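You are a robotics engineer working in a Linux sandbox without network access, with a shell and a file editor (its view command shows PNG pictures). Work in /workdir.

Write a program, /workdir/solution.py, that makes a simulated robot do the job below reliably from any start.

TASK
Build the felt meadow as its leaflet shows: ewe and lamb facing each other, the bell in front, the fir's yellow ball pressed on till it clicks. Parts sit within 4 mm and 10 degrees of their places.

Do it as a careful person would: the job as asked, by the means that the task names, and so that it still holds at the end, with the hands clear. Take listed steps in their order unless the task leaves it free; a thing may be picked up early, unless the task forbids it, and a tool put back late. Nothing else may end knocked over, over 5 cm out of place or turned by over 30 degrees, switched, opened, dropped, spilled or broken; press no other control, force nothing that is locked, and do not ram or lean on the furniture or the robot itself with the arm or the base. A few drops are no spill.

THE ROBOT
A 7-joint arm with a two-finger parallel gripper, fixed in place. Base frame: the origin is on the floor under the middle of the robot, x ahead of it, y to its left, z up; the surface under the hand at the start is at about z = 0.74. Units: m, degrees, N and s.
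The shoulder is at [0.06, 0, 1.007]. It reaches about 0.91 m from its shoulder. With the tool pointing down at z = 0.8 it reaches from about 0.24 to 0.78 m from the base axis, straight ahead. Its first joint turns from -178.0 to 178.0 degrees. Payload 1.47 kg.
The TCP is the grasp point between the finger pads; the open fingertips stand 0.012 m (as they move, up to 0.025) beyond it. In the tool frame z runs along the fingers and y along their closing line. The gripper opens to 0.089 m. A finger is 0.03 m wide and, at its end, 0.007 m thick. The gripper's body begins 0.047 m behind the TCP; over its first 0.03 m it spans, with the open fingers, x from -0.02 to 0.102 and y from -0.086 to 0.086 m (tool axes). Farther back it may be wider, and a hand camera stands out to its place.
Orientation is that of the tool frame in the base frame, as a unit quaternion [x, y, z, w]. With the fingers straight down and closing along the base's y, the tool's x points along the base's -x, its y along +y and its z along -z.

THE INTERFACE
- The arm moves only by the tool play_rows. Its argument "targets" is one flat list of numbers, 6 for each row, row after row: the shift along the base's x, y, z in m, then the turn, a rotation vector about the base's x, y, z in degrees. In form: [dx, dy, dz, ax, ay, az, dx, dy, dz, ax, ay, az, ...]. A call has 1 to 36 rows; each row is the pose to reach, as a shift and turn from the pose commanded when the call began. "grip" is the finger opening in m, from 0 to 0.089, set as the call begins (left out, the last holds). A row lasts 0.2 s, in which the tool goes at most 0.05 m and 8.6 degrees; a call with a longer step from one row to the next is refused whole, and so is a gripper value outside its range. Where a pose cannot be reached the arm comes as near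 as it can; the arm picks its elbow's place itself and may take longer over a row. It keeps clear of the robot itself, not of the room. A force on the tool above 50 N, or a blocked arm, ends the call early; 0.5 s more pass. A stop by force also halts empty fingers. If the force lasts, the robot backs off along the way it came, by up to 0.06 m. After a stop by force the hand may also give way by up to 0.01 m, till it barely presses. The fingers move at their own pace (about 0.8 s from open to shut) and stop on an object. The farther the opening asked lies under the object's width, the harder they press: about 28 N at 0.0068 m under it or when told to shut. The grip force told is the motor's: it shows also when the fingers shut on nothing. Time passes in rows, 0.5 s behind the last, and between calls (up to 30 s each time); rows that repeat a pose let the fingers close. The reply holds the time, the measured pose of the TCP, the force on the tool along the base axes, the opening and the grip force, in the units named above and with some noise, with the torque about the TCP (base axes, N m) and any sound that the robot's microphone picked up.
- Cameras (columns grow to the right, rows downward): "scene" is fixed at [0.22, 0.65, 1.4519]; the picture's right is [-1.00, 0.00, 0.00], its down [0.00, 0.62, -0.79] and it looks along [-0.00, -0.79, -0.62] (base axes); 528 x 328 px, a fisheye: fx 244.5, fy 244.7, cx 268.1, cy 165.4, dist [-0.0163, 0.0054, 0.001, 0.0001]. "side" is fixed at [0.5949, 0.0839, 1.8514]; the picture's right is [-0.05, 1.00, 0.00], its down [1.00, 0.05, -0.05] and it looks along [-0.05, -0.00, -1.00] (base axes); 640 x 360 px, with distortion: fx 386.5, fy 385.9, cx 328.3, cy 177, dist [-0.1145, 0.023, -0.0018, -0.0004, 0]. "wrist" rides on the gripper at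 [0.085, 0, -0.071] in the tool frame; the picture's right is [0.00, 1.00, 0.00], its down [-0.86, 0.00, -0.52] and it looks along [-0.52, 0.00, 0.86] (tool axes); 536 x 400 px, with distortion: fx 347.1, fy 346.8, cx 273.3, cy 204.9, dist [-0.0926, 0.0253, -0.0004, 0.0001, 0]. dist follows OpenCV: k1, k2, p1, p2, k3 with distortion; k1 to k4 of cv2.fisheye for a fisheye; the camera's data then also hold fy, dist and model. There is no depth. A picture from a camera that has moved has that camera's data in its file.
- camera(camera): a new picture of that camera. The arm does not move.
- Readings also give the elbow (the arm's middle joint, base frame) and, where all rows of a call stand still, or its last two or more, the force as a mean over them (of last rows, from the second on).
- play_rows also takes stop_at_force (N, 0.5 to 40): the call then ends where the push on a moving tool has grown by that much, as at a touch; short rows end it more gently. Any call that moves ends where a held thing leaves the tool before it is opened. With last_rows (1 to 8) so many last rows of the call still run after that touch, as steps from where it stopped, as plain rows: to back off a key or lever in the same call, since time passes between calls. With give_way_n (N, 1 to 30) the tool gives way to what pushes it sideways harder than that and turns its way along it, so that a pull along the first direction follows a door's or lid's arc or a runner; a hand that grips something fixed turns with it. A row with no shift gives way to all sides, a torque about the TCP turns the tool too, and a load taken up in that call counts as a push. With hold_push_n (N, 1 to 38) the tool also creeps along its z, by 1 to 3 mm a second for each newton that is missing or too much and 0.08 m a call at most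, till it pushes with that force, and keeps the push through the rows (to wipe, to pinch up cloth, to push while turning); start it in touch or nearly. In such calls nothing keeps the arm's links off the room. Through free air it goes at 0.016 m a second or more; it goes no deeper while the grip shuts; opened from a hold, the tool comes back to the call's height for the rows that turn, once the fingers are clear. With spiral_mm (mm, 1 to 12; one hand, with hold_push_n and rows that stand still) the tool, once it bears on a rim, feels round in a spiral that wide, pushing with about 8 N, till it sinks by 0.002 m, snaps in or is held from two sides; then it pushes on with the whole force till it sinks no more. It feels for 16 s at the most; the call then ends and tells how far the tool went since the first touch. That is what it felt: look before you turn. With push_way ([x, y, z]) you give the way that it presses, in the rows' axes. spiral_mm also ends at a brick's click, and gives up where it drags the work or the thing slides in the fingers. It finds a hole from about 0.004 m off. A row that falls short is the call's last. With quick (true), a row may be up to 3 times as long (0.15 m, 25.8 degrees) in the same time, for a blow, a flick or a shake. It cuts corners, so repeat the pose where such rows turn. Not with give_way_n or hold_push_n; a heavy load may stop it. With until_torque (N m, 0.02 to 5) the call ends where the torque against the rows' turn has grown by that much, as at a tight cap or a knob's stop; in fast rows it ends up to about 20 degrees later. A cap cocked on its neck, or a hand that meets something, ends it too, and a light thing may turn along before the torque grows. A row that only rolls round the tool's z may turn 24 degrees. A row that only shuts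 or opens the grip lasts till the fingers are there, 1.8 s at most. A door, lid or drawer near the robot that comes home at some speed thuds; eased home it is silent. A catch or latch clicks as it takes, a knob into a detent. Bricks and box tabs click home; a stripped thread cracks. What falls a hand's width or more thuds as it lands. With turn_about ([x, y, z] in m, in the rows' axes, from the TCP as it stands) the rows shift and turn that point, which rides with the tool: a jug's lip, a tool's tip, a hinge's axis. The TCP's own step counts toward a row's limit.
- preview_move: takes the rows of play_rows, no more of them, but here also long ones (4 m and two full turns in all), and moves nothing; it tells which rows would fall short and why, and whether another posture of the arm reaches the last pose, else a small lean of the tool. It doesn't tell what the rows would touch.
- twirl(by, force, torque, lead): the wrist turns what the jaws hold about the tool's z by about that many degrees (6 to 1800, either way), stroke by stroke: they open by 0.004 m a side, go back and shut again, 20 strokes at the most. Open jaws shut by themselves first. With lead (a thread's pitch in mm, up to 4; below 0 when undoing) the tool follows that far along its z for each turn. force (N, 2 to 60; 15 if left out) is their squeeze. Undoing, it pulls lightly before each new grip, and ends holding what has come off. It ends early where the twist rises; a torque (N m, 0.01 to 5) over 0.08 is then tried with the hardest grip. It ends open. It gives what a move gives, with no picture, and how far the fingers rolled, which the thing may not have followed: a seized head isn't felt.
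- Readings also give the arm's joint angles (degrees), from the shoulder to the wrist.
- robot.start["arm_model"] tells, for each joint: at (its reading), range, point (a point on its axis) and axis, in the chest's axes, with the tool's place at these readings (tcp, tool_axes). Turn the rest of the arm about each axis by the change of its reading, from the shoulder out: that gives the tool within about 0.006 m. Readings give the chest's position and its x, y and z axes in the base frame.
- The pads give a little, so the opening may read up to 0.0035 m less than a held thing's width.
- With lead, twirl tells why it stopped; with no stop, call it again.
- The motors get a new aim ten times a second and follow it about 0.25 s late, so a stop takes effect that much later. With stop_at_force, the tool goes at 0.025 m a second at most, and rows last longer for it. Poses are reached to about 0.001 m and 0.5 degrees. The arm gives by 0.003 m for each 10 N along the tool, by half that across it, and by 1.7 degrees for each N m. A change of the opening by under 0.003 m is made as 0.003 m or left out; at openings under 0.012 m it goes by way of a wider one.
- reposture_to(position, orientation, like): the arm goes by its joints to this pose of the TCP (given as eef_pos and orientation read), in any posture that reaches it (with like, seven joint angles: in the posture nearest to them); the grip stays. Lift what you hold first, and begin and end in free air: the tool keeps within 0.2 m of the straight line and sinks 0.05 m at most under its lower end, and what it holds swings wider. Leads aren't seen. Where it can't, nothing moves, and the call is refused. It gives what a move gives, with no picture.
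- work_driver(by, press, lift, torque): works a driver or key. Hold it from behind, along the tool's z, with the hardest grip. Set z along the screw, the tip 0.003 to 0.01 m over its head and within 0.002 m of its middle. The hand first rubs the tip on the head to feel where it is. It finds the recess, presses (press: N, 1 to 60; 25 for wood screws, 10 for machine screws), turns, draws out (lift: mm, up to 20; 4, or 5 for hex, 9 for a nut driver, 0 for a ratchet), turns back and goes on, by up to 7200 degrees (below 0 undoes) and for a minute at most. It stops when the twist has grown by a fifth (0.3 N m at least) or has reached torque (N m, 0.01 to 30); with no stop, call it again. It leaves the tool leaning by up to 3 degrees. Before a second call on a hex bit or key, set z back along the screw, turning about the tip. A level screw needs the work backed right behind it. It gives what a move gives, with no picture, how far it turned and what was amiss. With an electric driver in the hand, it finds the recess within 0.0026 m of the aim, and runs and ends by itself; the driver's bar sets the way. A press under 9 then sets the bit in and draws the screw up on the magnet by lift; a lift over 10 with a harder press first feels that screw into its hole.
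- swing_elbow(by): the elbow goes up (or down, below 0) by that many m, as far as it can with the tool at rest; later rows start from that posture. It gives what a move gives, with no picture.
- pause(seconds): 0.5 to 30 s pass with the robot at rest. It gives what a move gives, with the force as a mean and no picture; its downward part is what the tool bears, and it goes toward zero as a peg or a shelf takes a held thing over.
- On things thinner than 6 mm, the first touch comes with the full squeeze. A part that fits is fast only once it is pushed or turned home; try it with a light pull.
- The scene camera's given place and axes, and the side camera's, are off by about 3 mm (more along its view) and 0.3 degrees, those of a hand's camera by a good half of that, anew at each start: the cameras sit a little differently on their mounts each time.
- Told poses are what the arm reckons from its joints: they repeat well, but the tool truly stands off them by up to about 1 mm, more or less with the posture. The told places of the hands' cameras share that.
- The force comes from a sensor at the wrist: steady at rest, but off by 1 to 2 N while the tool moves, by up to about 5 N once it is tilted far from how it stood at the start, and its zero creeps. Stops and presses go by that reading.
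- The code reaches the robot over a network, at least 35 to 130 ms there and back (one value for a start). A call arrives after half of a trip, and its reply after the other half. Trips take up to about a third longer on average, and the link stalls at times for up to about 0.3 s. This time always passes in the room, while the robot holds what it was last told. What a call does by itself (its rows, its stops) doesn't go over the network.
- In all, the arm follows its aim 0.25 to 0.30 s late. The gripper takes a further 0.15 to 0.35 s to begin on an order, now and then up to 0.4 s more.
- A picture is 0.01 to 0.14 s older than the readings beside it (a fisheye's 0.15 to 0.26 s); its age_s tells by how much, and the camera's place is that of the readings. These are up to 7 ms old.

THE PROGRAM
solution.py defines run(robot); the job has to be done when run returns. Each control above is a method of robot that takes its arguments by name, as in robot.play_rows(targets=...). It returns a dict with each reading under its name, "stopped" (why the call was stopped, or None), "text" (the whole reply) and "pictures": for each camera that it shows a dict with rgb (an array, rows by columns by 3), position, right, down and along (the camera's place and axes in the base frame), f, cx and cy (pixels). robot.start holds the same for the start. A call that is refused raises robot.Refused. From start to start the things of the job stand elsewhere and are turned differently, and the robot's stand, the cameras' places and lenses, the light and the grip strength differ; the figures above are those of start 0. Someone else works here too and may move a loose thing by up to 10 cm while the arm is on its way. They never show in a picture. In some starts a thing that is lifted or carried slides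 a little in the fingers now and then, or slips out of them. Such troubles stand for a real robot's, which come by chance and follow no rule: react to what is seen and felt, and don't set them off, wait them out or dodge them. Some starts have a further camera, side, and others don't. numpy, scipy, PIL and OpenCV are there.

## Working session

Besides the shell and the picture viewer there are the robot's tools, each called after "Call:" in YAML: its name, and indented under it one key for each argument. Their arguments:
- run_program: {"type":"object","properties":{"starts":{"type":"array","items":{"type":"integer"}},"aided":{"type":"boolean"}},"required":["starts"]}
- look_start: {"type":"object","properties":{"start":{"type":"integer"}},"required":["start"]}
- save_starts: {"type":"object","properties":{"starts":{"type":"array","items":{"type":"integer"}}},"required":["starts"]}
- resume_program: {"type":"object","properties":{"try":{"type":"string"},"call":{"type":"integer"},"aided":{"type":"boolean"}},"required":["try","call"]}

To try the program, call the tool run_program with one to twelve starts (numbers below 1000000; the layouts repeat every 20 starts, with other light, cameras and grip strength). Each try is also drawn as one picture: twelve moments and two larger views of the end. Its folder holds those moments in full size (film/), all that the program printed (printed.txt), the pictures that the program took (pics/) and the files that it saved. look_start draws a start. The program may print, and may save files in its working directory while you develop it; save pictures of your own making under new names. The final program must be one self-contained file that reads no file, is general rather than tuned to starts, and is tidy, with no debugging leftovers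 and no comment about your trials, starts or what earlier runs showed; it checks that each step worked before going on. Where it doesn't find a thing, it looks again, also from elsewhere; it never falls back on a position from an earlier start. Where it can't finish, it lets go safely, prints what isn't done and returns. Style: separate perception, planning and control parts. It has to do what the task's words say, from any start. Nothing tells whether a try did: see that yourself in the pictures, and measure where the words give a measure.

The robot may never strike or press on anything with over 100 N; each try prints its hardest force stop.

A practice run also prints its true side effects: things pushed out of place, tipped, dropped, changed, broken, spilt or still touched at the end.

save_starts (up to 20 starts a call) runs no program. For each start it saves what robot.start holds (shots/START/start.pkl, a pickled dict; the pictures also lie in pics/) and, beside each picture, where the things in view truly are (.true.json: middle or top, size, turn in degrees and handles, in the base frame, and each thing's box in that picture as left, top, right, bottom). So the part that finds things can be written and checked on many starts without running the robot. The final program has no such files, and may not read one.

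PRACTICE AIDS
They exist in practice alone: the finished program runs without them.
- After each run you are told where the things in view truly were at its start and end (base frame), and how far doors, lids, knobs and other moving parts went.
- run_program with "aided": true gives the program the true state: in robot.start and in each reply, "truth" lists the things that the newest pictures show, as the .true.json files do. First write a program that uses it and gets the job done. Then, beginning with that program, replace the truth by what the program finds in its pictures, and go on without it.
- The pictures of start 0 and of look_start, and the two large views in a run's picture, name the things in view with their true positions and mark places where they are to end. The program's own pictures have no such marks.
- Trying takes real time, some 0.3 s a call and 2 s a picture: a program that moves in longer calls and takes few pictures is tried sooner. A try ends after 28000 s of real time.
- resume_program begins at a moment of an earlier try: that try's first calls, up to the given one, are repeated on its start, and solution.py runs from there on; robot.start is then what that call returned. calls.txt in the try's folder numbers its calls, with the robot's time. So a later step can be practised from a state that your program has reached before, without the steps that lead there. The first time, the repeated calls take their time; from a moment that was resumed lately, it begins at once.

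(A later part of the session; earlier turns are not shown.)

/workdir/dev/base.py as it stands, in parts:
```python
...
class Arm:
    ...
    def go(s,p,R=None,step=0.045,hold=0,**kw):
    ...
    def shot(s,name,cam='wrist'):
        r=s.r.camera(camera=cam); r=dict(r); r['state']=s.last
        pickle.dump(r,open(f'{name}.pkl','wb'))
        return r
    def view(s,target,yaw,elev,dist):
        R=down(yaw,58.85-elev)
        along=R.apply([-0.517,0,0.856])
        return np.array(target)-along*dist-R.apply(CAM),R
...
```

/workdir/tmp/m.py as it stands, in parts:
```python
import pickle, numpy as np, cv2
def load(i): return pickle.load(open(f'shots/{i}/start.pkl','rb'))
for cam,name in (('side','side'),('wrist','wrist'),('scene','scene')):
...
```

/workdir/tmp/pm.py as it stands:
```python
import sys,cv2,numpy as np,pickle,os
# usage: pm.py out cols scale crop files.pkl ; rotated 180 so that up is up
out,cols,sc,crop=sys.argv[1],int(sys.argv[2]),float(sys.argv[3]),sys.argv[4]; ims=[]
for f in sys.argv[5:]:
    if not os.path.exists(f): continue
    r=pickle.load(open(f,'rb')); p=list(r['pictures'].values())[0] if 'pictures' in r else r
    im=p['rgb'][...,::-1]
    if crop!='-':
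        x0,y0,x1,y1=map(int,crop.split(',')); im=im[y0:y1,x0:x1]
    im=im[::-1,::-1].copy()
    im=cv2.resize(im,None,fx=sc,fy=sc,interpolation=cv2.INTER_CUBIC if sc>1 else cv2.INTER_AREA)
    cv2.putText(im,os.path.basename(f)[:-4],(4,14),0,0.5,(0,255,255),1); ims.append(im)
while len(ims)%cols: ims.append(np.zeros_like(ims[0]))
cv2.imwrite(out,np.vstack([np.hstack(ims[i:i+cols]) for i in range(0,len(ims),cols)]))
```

View /workdir/tmp/a.png

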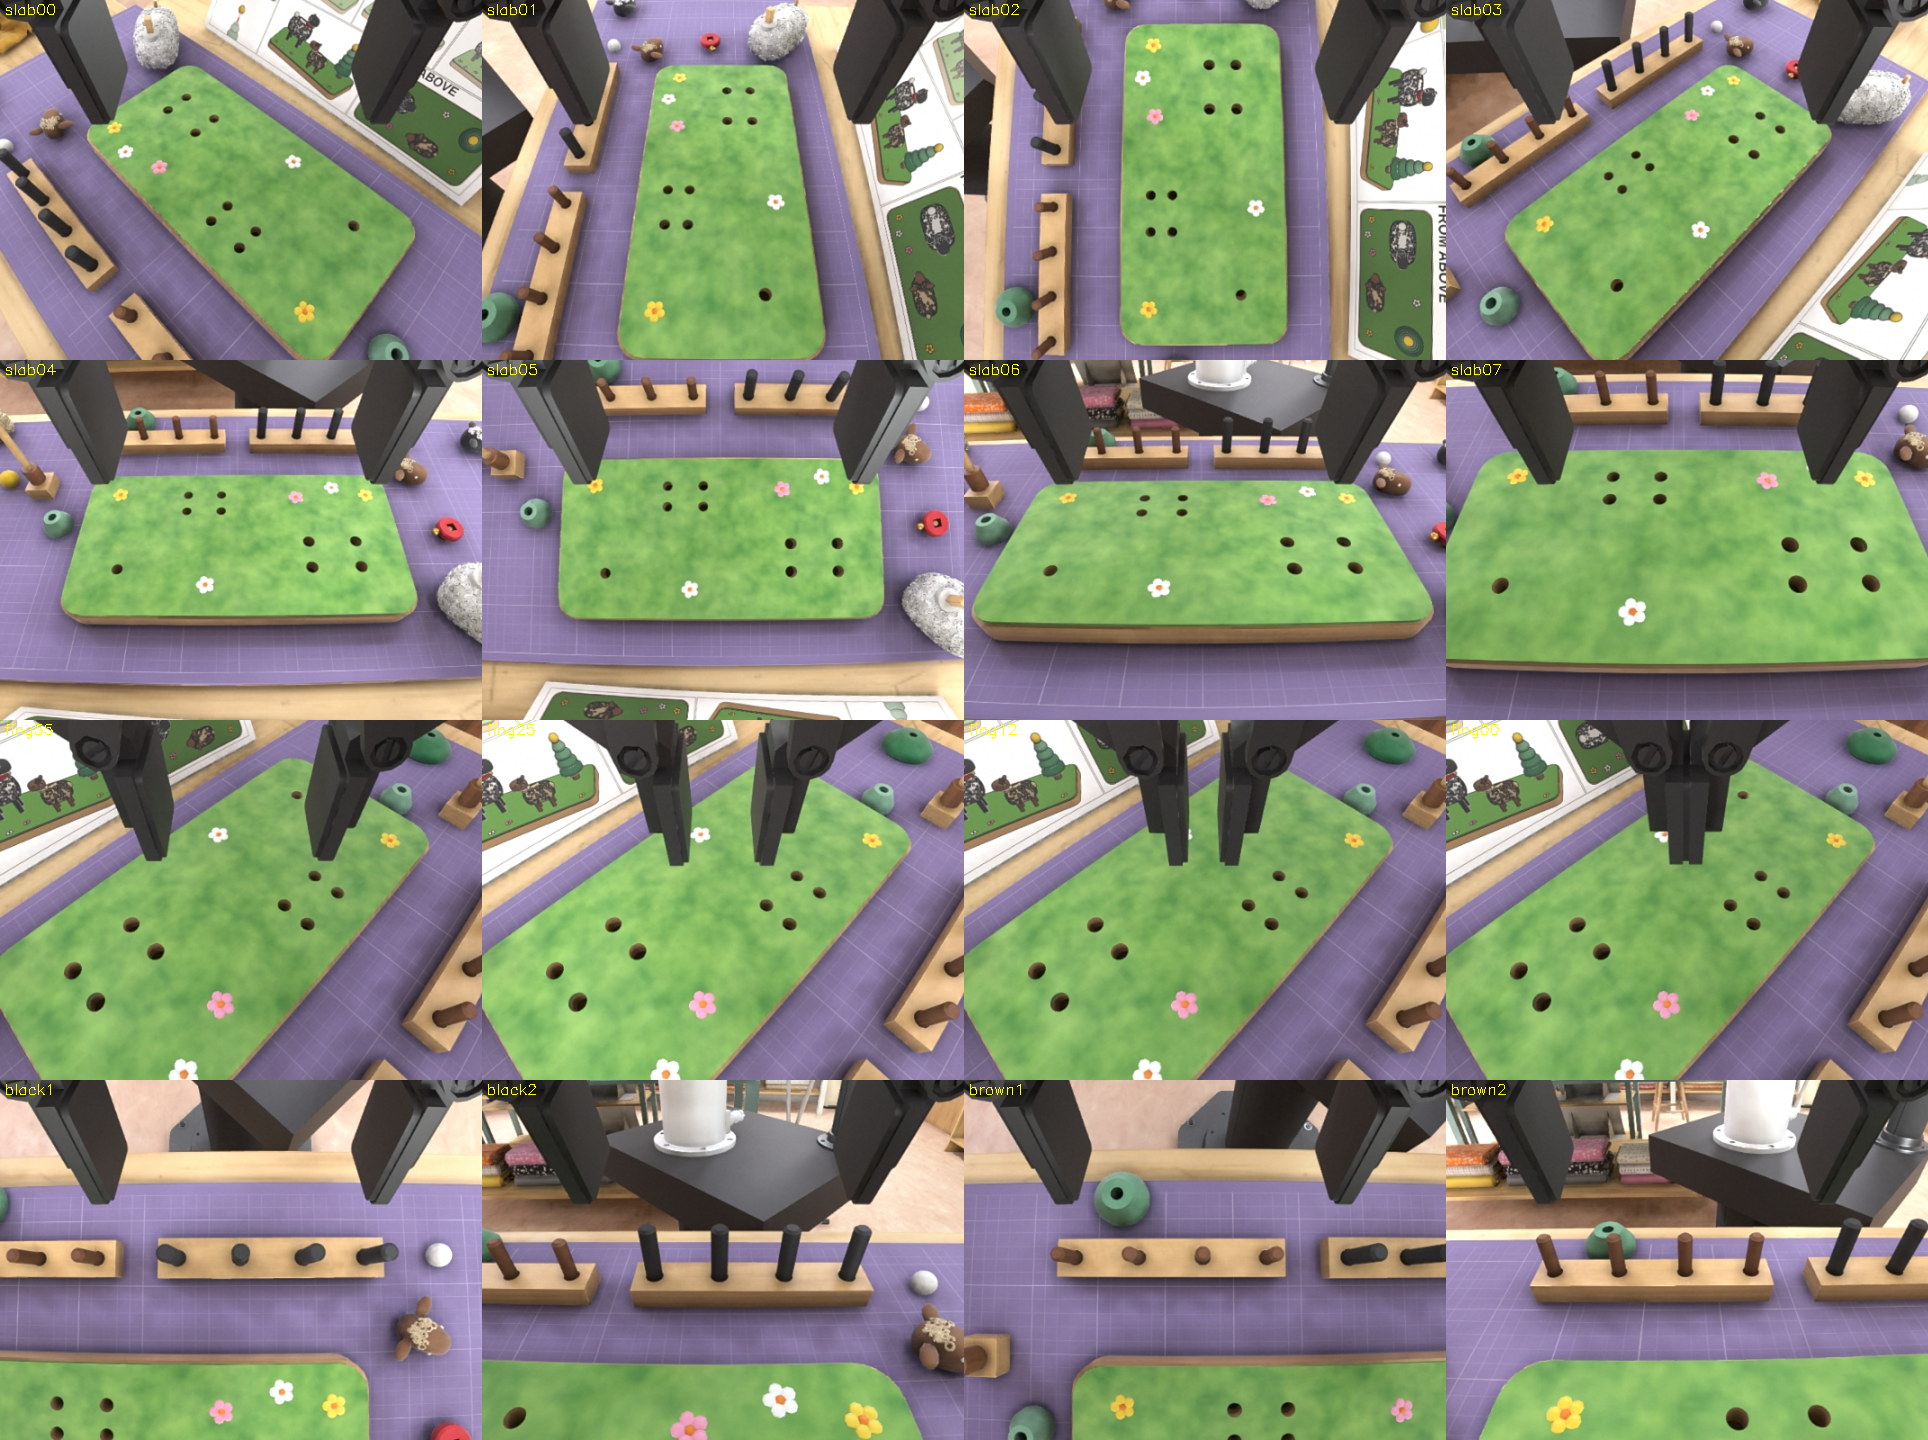

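```bash
cd /workdir; cat > dev/cam.py <<'E'
import numpy as np, cv2, pickle
from scipy.spatial.transform import Rotation as Rot
np.set_printoptions(precision=4, suppress=True, linewidth=180)
class View:
    def __init__(s,pic,fix=None):
        s.rgb=pic['rgb']; s.pic=pic
        s.K=np.array([[pic['f'],0,pic['cx']],[0,pic['fy'],pic['cy']],[0,0,1]]); s.d=np.array(pic['dist'],float)
        R=np.array([pic['right'],pic['down'],pic['along']]).T
        u,_,v=np.linalg.svd(R); s.R0=u@v; s.p0=np.array(pic['position'],float)
        s.setfix(np.zeros(6) if fix is None else fix)
    def setfix(s,fix):
        s.R=s.R0@Rot.from_rotvec(fix[3:6]).as_matrix(); s.p=s.p0+s.R0@fix[:3]
    def proj(s,P):
        Q=(np.asarray(P,float)-s.p)@s.R
        x=Q[...,0]/Q[...,2]; y=Q[...,1]/Q[...,2]; r=x*x+y*y; k1,k2,p1,p2,k3=s.d
        g=1+r*(k1+r*(k2+r*k3))
        return np.stack([s.K[0,0]*(x*g+2*p1*x*y+p2*(r+2*x*x))+s.K[0,2], s.K[1,1]*(y*g+p1*(r+2*y*y)+2*p2*x*y)+s.K[1,2]],-1)
    def ray(s,uv):
        uv=np.asarray(uv,float); n=cv2.undistortPointsIter(uv.reshape(-1,1,2),s.K,s.d,None,None,(3,30,1e-9)).reshape(uv.shape)
        d=np.concatenate([n,np.ones(n.shape[:-1]+(1,))],-1)@s.R.T
        return d/np.linalg.norm(d,axis=-1,keepdims=True)
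    def plane(s,uv,z):
        d=s.ray(uv); return s.p+d*((z-s.p[2])/d[...,2:3])
def load(f,fix=None):
    r=pickle.load(open(f,'rb')); v=View(r['pictures']['wrist'],fix); v.state=r.get('state'); return v
E
cat > tmp/ba.py <<'E'
import sys; sys.path.insert(0,'dev')
from cam import *
import glob
from scipy import ndimage as ni, optimize as op
V=[load(f) for f in sorted(glob.glob('runs/005_start17/slab*.pkl'))]
def holes(v):
    im=v.rgb.astype(np.float32); g=im[...,1]-np.maximum(im[...,0],im[...,2])
    m=g>8; l,n=ni.label(m); big=l==np.argmax(np.bincount(l.ravel())[1:])+1
    h=ni.binary_fill_holes(big)&~big; l,n=ni.label(h); out=[]
    for i,sl in enumerate(ni.find_objects(l)):
        mm=l==i+1
        if mm.sum()<30 or im[mm].mean()>100: continue
        ring=ni.binary_dilation(mm,iterations=5)&~ni.binary_dilation(mm,iterations=3)
        G=im[...,1]; bg=np.median(G[ring])
        ys,xs=np.nonzero(mm); c=np.array([xs.mean(),ys.mean()])
        a=np.linspace(0,2*np.pi,48,endpoint=False); D=np.c_[np.cos(a),np.sin(a)]
        r=np.arange(0,18,0.25); P=c+D[:,None]*r[None,:,None]
        inside=ni.map_coordinates(mm*1.0,[P[...,1],P[...,0]],order=1); r0=inside.sum(1)*0.25
        prof=ni.map_coordinates(G,[P[...,1],P[...,0]],order=3)
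        gr=np.gradient(ni.gaussian_filter1d(prof,2,axis=1),axis=1); gr[np.abs(r[None]-r0[:,None])>2]=0
        w=np.clip(gr-0.6*gr.max(1,keepdims=True),0,None); rr=(w*r).sum(1)/w.sum(1)
        out.append(c+D*rr[:,None])
    return out
H=[holes(v) for v in V]
ref=np.array([V[2].plane(e,0.773).mean(0) for e in H[2]]); print(len(ref))
obs=[]
for k,(v,hs) in enumerate(zip(V,H)):
    for e in hs:
        p=v.plane(e,0.773).mean(0); j=np.argmin(np.linalg.norm(ref-p,axis=1))
        if np.linalg.norm(ref[j]-p)<0.008: obs.append((k,j,e))
def circ(P):
    A=np.c_[2*P[:,:2],np.ones(len(P))]; s=np.linalg.lstsq(A,(P[:,:2]**2).sum(1),rcond=None)[0]; return s[:2],np.sqrt(s[2]+s[0]**2+s[1]**2)
def res(x,pr=False):
    for v in V: v.setfix(x[:6])
    out=[]; rad={}
    for k,j,e in obs:
        c,r=circ(V[k].plane(e,x[6])); out.append((c-x[7:].reshape(-1,2)[j])*1000); rad.setdefault(j,[]).append(r)
    if pr: return np.array(out),rad
    return np.r_[np.ravel(out),x[:3]/0.002*0.3,x[3:6]/0.003*0.3]
x0=np.r_[np.zeros(6),0.773,ref[:,:2].ravel()]
print('raw rms',res(x0)[:-6].std())
s=op.least_squares(res,x0,x_scale=1e-3); x=s.x; print('fix mm',x[:3]*1000,'deg',np.degrees(x[3:6]),'z',x[6])
o,rad=res(x,True); print('rms',o.std())
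for k in range(len(V)):
    m=np.array([ob[0]==k for ob in obs]); print(k,m.sum(),o[m].mean(0).round(2),o[m].std(0).round(2))
P=x[7:].reshape(-1,2); a=np.radians(-45); R=np.array([[np.cos(a),np.sin(a)],[-np.sin(a),np.cos(a)]])
for j,p in enumerate(P): print(((R@(p-[0.42426,0.31113]))*1000).round(2),round(np.mean(rad[j])*2000,2))
np.save('tmp/fix17.npy',x[:6])
E
python3 tmp/ba.py
```

```text
9
raw rms 1.5357475095780475
fix mm [ 1.3595 -0.4541  0.0638] deg [-0.1171  0.1223 -0.0416] z 0.7720306370429476
rms 0.18617798690081278
0 9 [-0.04  0.12] [0.08 0.1 ]
1 9 [0.21 0.08] [0.09 0.06]
2 9 [-0.42 -0.24] [0.06 0.06]
3 9 [0.24 0.09] [0.11 0.17]
4 9 [-0.15  0.33] [0.08 0.05]
5 9 [ 0.22 -0.  ] [0.03 0.04]
6 9 [ 0.04 -0.07] [0.24 0.14]
7 9 [-0.04  0.  ] [0.09 0.13]
8 9 [-0.1  -0.23] [0.08 0.1 ]
9 9 [ 0.07 -0.01] [0.09 0.08]
10 9 [-0.01 -0.09] [0.04 0.1 ]
11 9 [0.09 0.01] [0.06 0.07]
12 9 [-0.12  0.03] [0.07 0.07]
[112.07  35.02] 10.01
[ 52.75 -29.53] 9.16
[ 52.74 -50.  ] 9.18
[ 17.88 -29.59] 9.15
[ 17.9  -50.06] 9.16
[-66.48  33.36] 10.96
[-66.43   6.44] 10.95
[-112.35   33.31] 10.97
[-112.25    6.44] 10.91
```

```bash
cd /workdir; cat > tmp/ortho.py <<'E'
import sys; sys.path.insert(0,'dev')
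from cam import *
import json
def bench(i):
    T=json.load(open(f'shots/{i}/pics/000_side.true.json'))['things']+json.load(open(f'shots/{i}/pics/000_scene.true.json'))['things']
    t=[t for t in T if t['name']=='fir trunk'][0]; a=np.radians(t['yaw'])
    R=np.array([[np.cos(a),-np.sin(a),0],[np.sin(a),np.cos(a),0],[0,0,1]])
    o=np.array(t['centre'])-R@[0.23,-0.08,0]; o[2]=0
    return o,R
if __name__=='__main__':
  ims=[]
  for i in range(20):
    v=View(pickle.load(open(f'shots/{i}/start.pkl','rb'))['pictures']['side']); o,R=bench(i)
    X,Y=np.meshgrid(np.arange(-0.5,0.5,0.0015),np.arange(0.2,-0.28,-0.0015))
    P=np.stack([X,Y,X*0+0.755],-1)@R.T+o; uv=v.proj(P).astype(np.float32)
    im=cv2.remap(v.rgb,uv[...,0],uv[...,1],cv2.INTER_CUBIC)
    b=R.T@(np.array([0.06,0,0])-o)
    for r in (0.72,0.8): cv2.circle(im,(int((b[0]+0.5)/0.0015),int((0.2-b[1])/0.0015)),int(r/0.0015),(255,0,0),1)
    cv2.putText(im,str(i),(5,25),0,0.9,(255,255,0),2); ims.append(im)
  ims.append(ims[0]*0)
  cv2.imwrite('tmp/a.png',np.vstack([np.hstack(ims[r*3:r*3+3]) for r in range(4)])[...,::-1])
  cv2.imwrite('tmp/b.png',np.vstack([np.hstack(ims[r*3:r*3+3]) for r in range(4,7)])[...,::-1])
E
python3 tmp/ortho.py
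```

```text
(no output)
```

View /workdir/tmp/a.png

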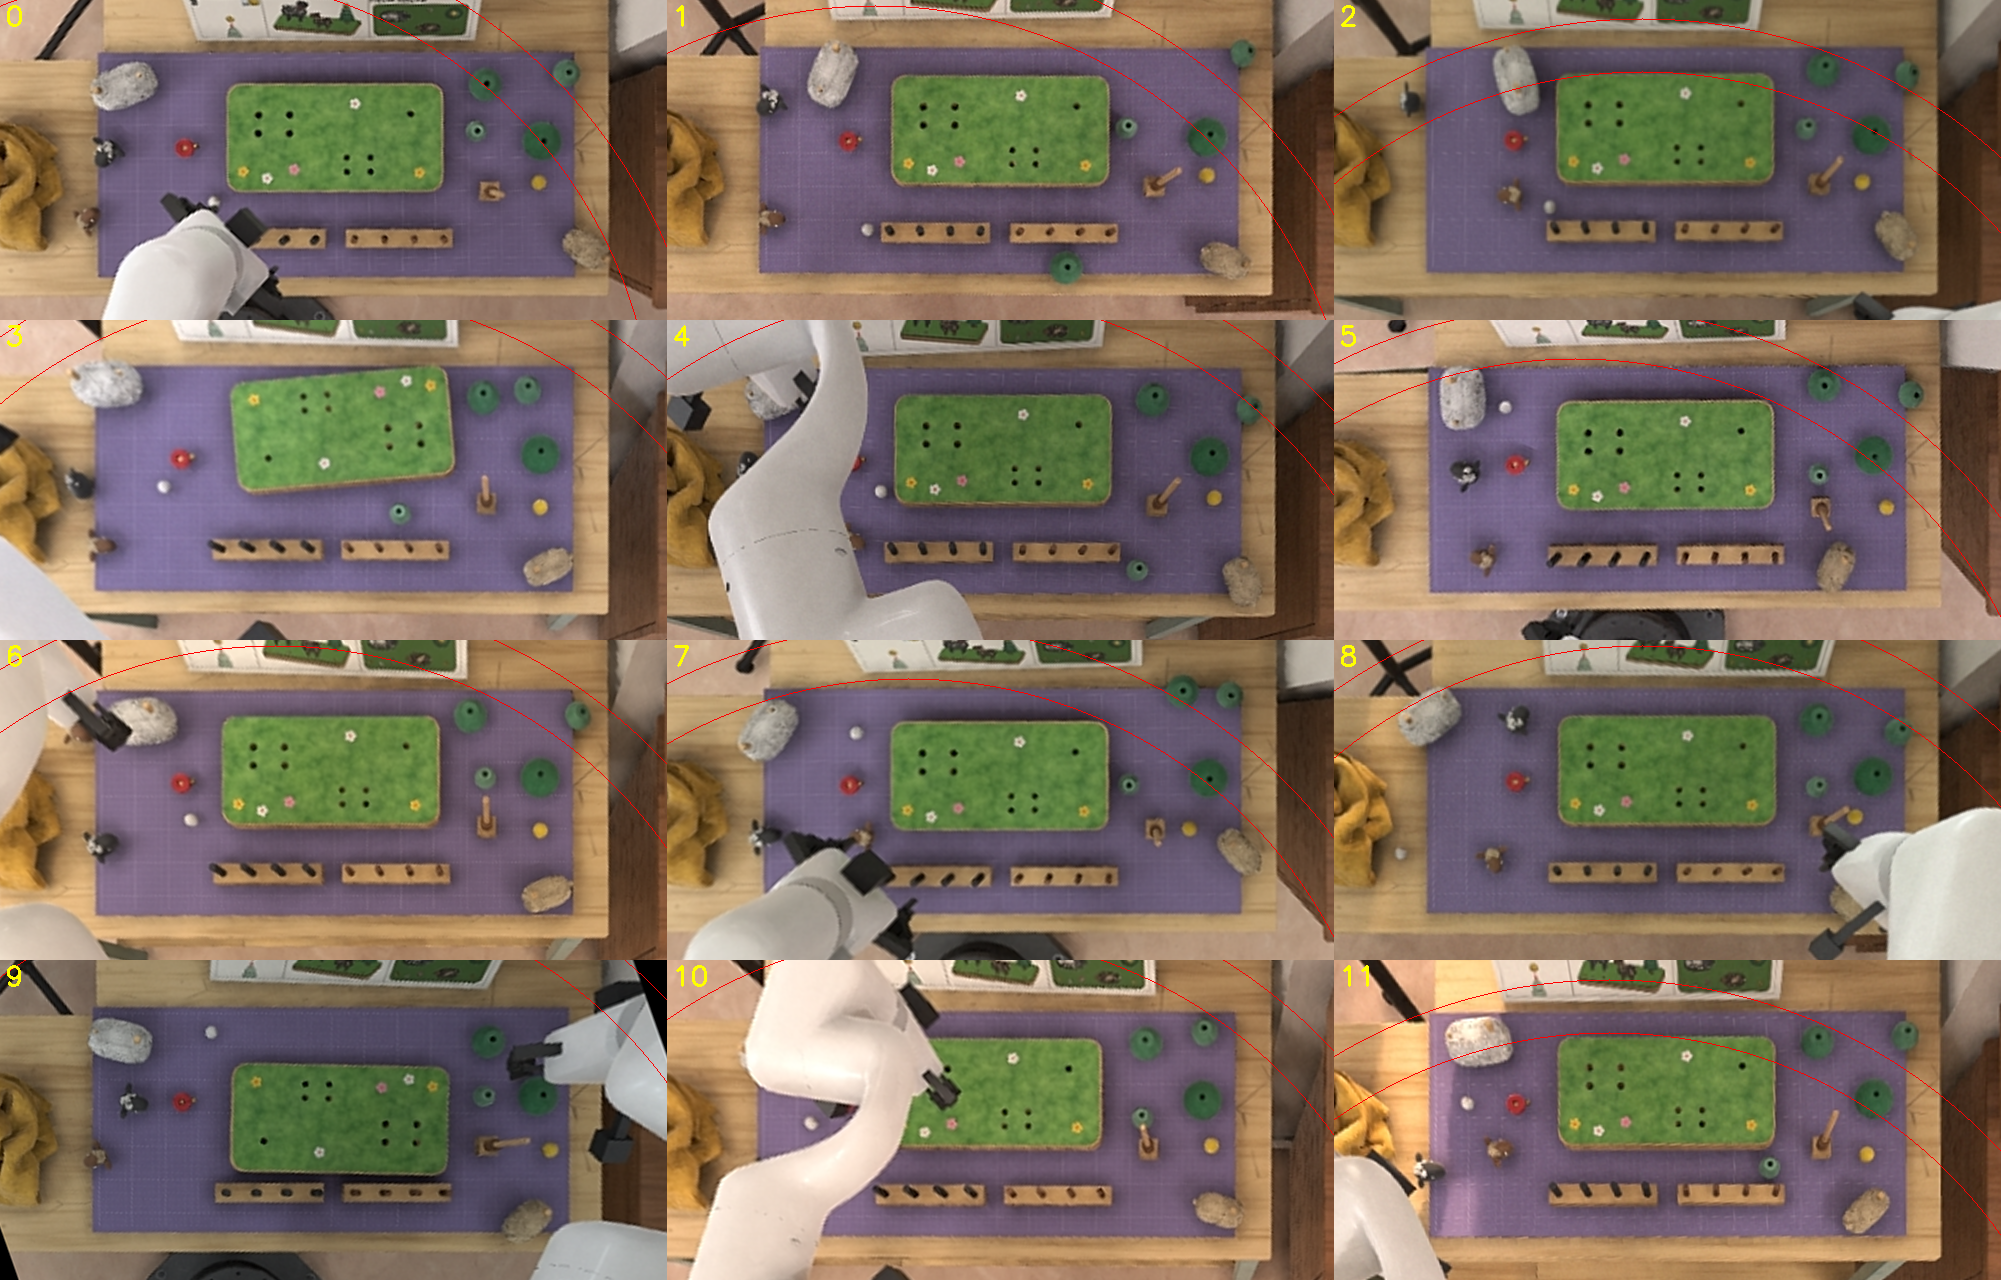

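View /workdir/tmp/b.png

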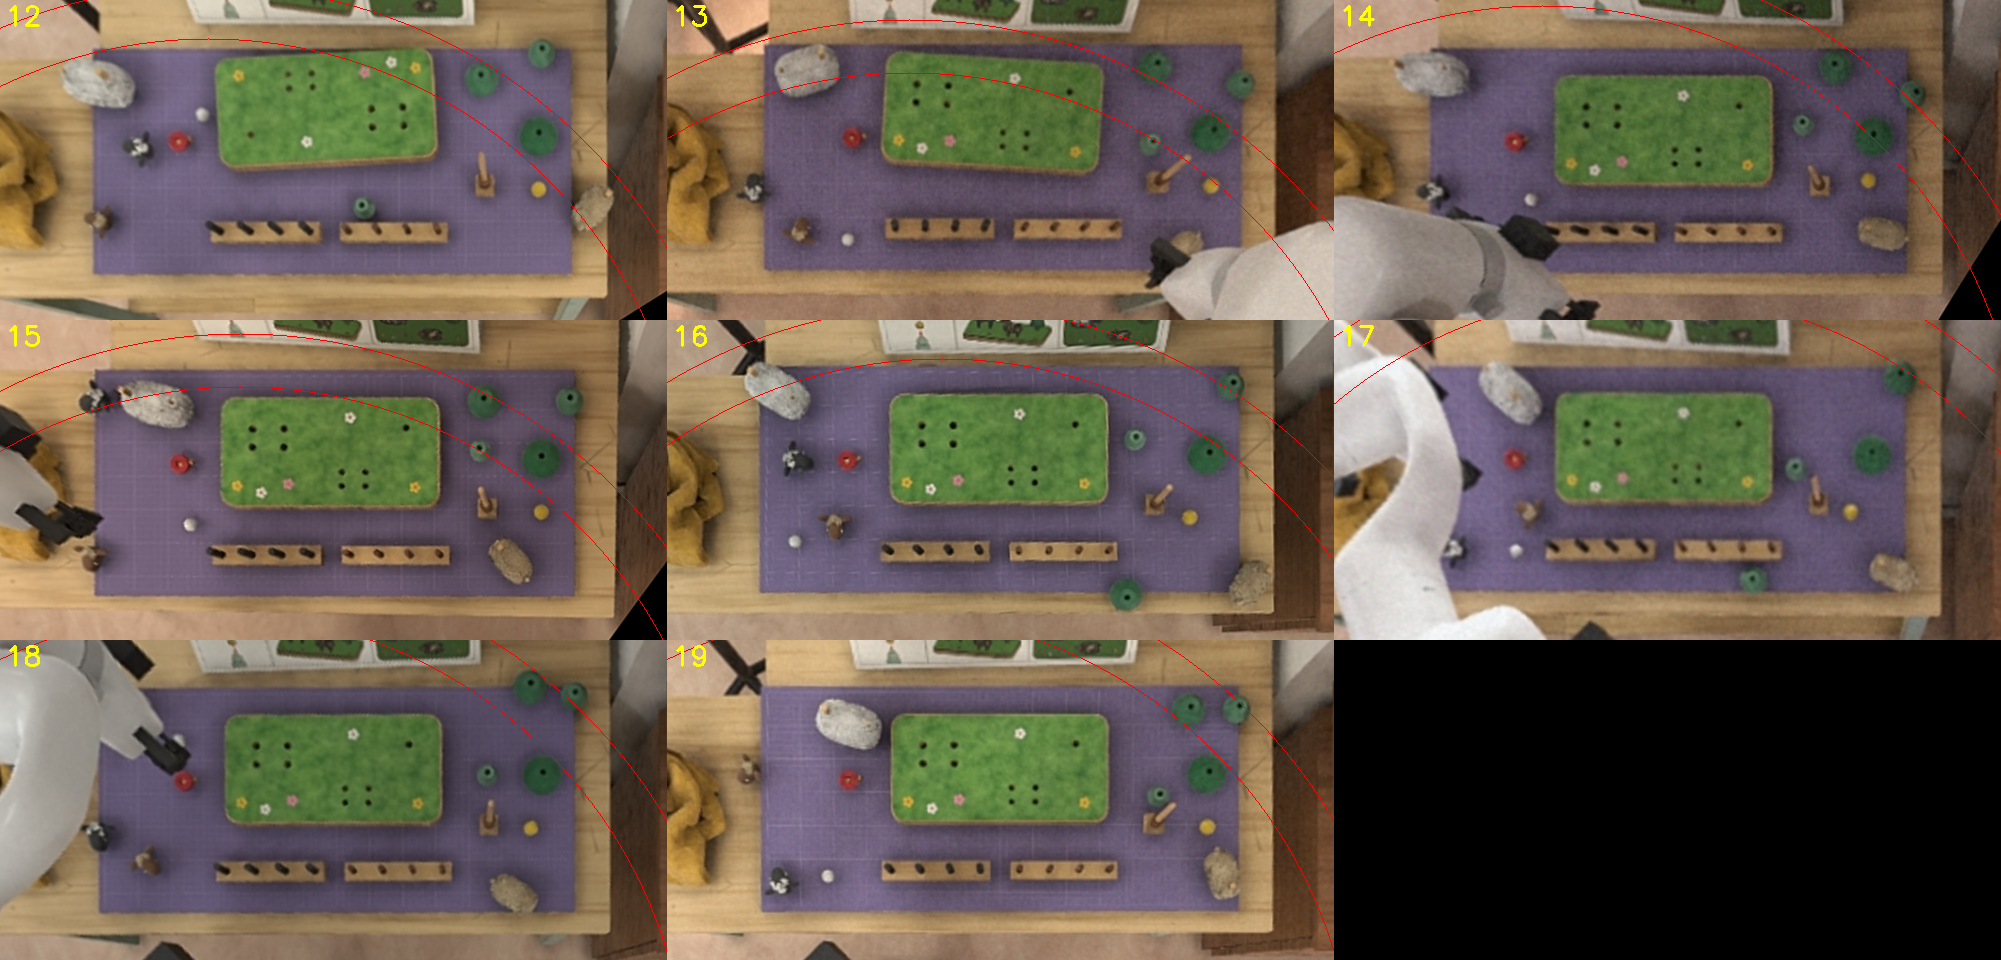

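```bash
cd /workdir; cat dev/base.py > solution.py; cat >> solution.py <<'E'
def run(robot):
    a=Arm(robot)
    c=np.array([0.429,-0.088,0.773]); k=0
    for yaw,el,d in [(30,59,0.3),(90,59,0.3),(90,85,0.3),(135,59,0.3),(180,59,0.3),(180,85,0.3),(180,45,0.27),(225,59,0.3),(270,59,0.3),(270,85,0.3),(310,59,0.3)]:
        p,R=a.view(c,yaw,el,d)
        r=a.go(p,R,hold=1); a.shot(f'slab{k:02d}'); k+=1
    T={'ewe':([0.543,0.236,0.78],[(270,24),(350,24),(77,26)]),'ehead':([0.453,0.216,0.763],[(78,24),(350,24),(270,24)]),'lhead':([0.371,0.274,0.761],[(298,24),(90,25),(208,45)]),
    'collar':([0.456,0.14,0.76],[(90,24),(345,28)]),'tail':([0.56,0.101,0.757],[(345,24),(80,24)]),'lamb':([0.276,-0.363,0.775],[(42,24),(290,26)]),
    'tierL':([0.548,-0.312,0.759],[(270,24),(180,88),(135,50)]),'tierXS':([0.465,-0.308,0.759],[(255,26),(180,88),(180,50)]),'tierXL':([0.465,-0.39,0.759],[(240,26),(180,88),(135,50)]),'tierS':([0.55,-0.43,0.759],[(270,24),(180,88),(180,55)]),'ball':([0.385,-0.405,0.759],[(40,24),(90,88),(90,50)])}
    for n,(t,vs) in T.items():
        for k,(yaw,el) in enumerate(vs):
            p,R=a.view(t,yaw,el,0.2 if n not in('tierXS','ball','tierXL') or el<40 else 0.25)
            a.go(a.p*[1,1,0]+[0,0,max(a.p[2],0.95)])
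            a.go(p*[1,1,0]+[0,0,0.95],R)
            r=a.go(p,R,hold=1)
            a.shot(f'{n}{k+5}')
E
```

```text
(no output)
```

Call:
run_program:
  starts: [9]

```text
start 9: the program ran to its end; ended at 221 s after 149 calls; force stops 1, the hardest at 91 N; side effects: none; picture: runs/006_start9/film.png
truly, at the start (base frame, m): meadow slab middle [0.429, -0.088, 0.761], turned 89.0 degrees; black leg middle [0.32, 0.081, 0.779], turned -90.0 degrees; black leg middle [0.32, 0.037, 0.779], turned -90.0 degrees; black leg middle [0.32, -0.007, 0.779], turned -90.0 degrees; black leg middle [0.32, -0.051, 0.779], turned -90.0 degrees; ewe body middle [0.543, 0.236, 0.785], turned -103.0 degrees; ewe head middle [0.453, 0.216, 0.763], turned -102.0 degrees; bell collar middle [0.456, 0.14, 0.76], turned -80.0 degrees; tail pompom middle [0.56, 0.101, 0.757], turned -142.0 degrees; brown leg middle [0.32, -0.109, 0.774], turned -90.0 degrees; brown leg middle [0.32, -0.153, 0.774], turned -90.0 degrees; brown leg middle [0.32, -0.197, 0.774], turned -90.0 degrees; lamb body middle [0.276, -0.363, 0.775], turned -48.0 degrees; lamb head middle [0.371, 0.274, 0.761], turned 118.0 degrees; fir trunk middle [0.39, -0.31, 0.816], turned -90.0 degrees; largest fir tier middle [0.465, -0.39, 0.759], turned -90.0 degrees
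truly, at the end (base frame, m): meadow slab middle [0.429, -0.088, 0.761], turned 89.0 degrees; black leg middle [0.32, 0.081, 0.779], turned -90.0 degrees; black leg middle [0.32, 0.037, 0.779], turned -90.0 degrees; black leg middle [0.32, -0.007, 0.779], turned -90.0 degrees; black leg middle [0.32, -0.051, 0.779], turned -90.0 degrees; ewe body middle [0.543, 0.236, 0.785], turned -103.0 degrees; ewe head middle [0.453, 0.216, 0.763], turned -102.0 degrees; bell collar middle [0.456, 0.14, 0.76], turned -80.0 degrees; tail pompom middle [0.56, 0.101, 0.757], turned -142.0 degrees; brown leg middle [0.32, -0.109, 0.774], turned -90.0 degrees; brown leg middle [0.32, -0.153, 0.774], turned -90.0 degrees; brown leg middle [0.32, -0.197, 0.774], turned -90.0 degrees; brown leg middle [0.32, -0.241, 0.774], turned -90.0 degrees; lamb body middle [0.276, -0.363, 0.775], turned -48.0 degrees; lamb head middle [0.371, 0.274, 0.761], turned 118.0 degrees; fir trunk middle [0.39, -0.31, 0.816], turned -90.0 degrees
]
force: [-0.7, 1.6, 1.9]
wrist_torque: [-0.16, -0.11, 0.01]
grip_width: 0.0888
gripper_force: 0.1
joint angles: [-21.7, 40.1, -35.4, 69.8, 22.3, 78.7, -11.3]
elbow: [0.255, -0.11, 1.203]
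joints allow a turn about the tool's z of: [200.0, -180.0]
chest position: [0.0001, 0.0003, 1.007]
chest axes: [[1.0, 0.0, 0.0001], [0.0, 1.0, -0.0002], [-0.0001, 0.0002, 1.0]]
stops so far: 1, the hardest at 91 N
stopped in row 3: the force on the tool passed its limit at 91 N (the readings are from after the stop); the commanded pose is now the measured one
off [-0.002   0.0013 -0.0039] time: 187.5
eef_pos: [0.512, -0.4366, 0.9461]
orientation: [0.927, -0.373, -0.035, -0.012]
force: [-4.5, 3.1, -0.3]
wrist_torque: [-0.22, -0.3, -0.02]
grip_width: 0.0888
gripper_force: 0.0
joint angles: [-23.0, 42.0, -34.9, 66.0, 21.9, 82.7, -11.2]
elbow: [0.2582, -0.1168, 1.196]
joints allow a turn about the tool's z of: [200.0, -180.0]
chest position: [0.0001, 0.0003, 1.007]
chest axes: [[1.0, 0.0, 0.0001], [0.0, 1.0, -0.0001], [-0.0001, 0.0001, 1.0]]
stops so far: 1, the hardest at 91 N
STOP stopped in row 15: the arm was blocked; the commanded pose is now the measured one
off [0.0993 0.01   0.001 ] time: 212.1
eef_pos: [0.4289, -0.4415, 0.951]
orientation: [0.729, -0.657, -0.143, -0.128]
force: [-0.4, 0.3, 0.4]
wrist_torque: [-0.05, -0.05, 0.02]
grip_width: 0.0888
gripper_force: 0.0
joint angles: [-35.9, 45.6, -35.7, 58.4, 31.7, 103.7, 18.5]
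elbow: [0.236, -0.1651, 1.1808]
joints allow a turn about the tool's z of: [160.0, -210.0]
the wrist leant on something, up to 13 N
chest position: [0.0, 0.0, 1.0069]
chest axes: [[1.0, 0.0, 0.0], [0.0, 1.0, 0.0], [0.0, 0.0, 1.0]]
stops so far: 2, the hardest at 91 N
stopped in row 15: the arm was blocked; the commanded pose is now the measured one
STOP stopped in row 2: the arm was blocked; the commanded pose is now the measured one
off [0.0968 0.0236 0.1164] time: 213.8
eef_pos: [0.4264, -0.4279, 0.9471]
orientation: [0.719, -0.667, -0.143, -0.133]
force: [-0.7, -0.3, 0.0]
wrist_torque: [0.04, -0.09, 0.0]
grip_width: 0.0888
gripper_force: 0.0
joint angles: [-33.0, 42.1, -36.4, 65.5, 31.3, 100.7, 19.4]
elbow: [0.234, -0.1501, 1.196]
joints allow a turn about the tool's z of: [160.0, -210.0]
the wrist leant on something, up to 18 N
chest position: [0.0, 0.0, 1.0069]
chest axes: [[1.0, 0.0, 0.0], [0.0, 1.0, 0.0], [0.0, 0.0, 1.0]]
stops so far: 3, the hardest at 91 N
stopped in row 2: the arm was blocked; the commanded pose is now the measured one
```

```bash
cd /workdir; R=$(ls -d runs/* | tail -1); python3 tmp/pm.py tmp/a.png 6 2.3 203,135,343,275 $R/{ehead,lhead,collar,tail,tierL,tierXS,tierXL,tierS,ball}?.pkl;  python3 tmp/pm.py tmp/b.png 3 2.5 153,105,393,305 $R/{ewe,lamb}?.pkl
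```

```text
(no output)
```

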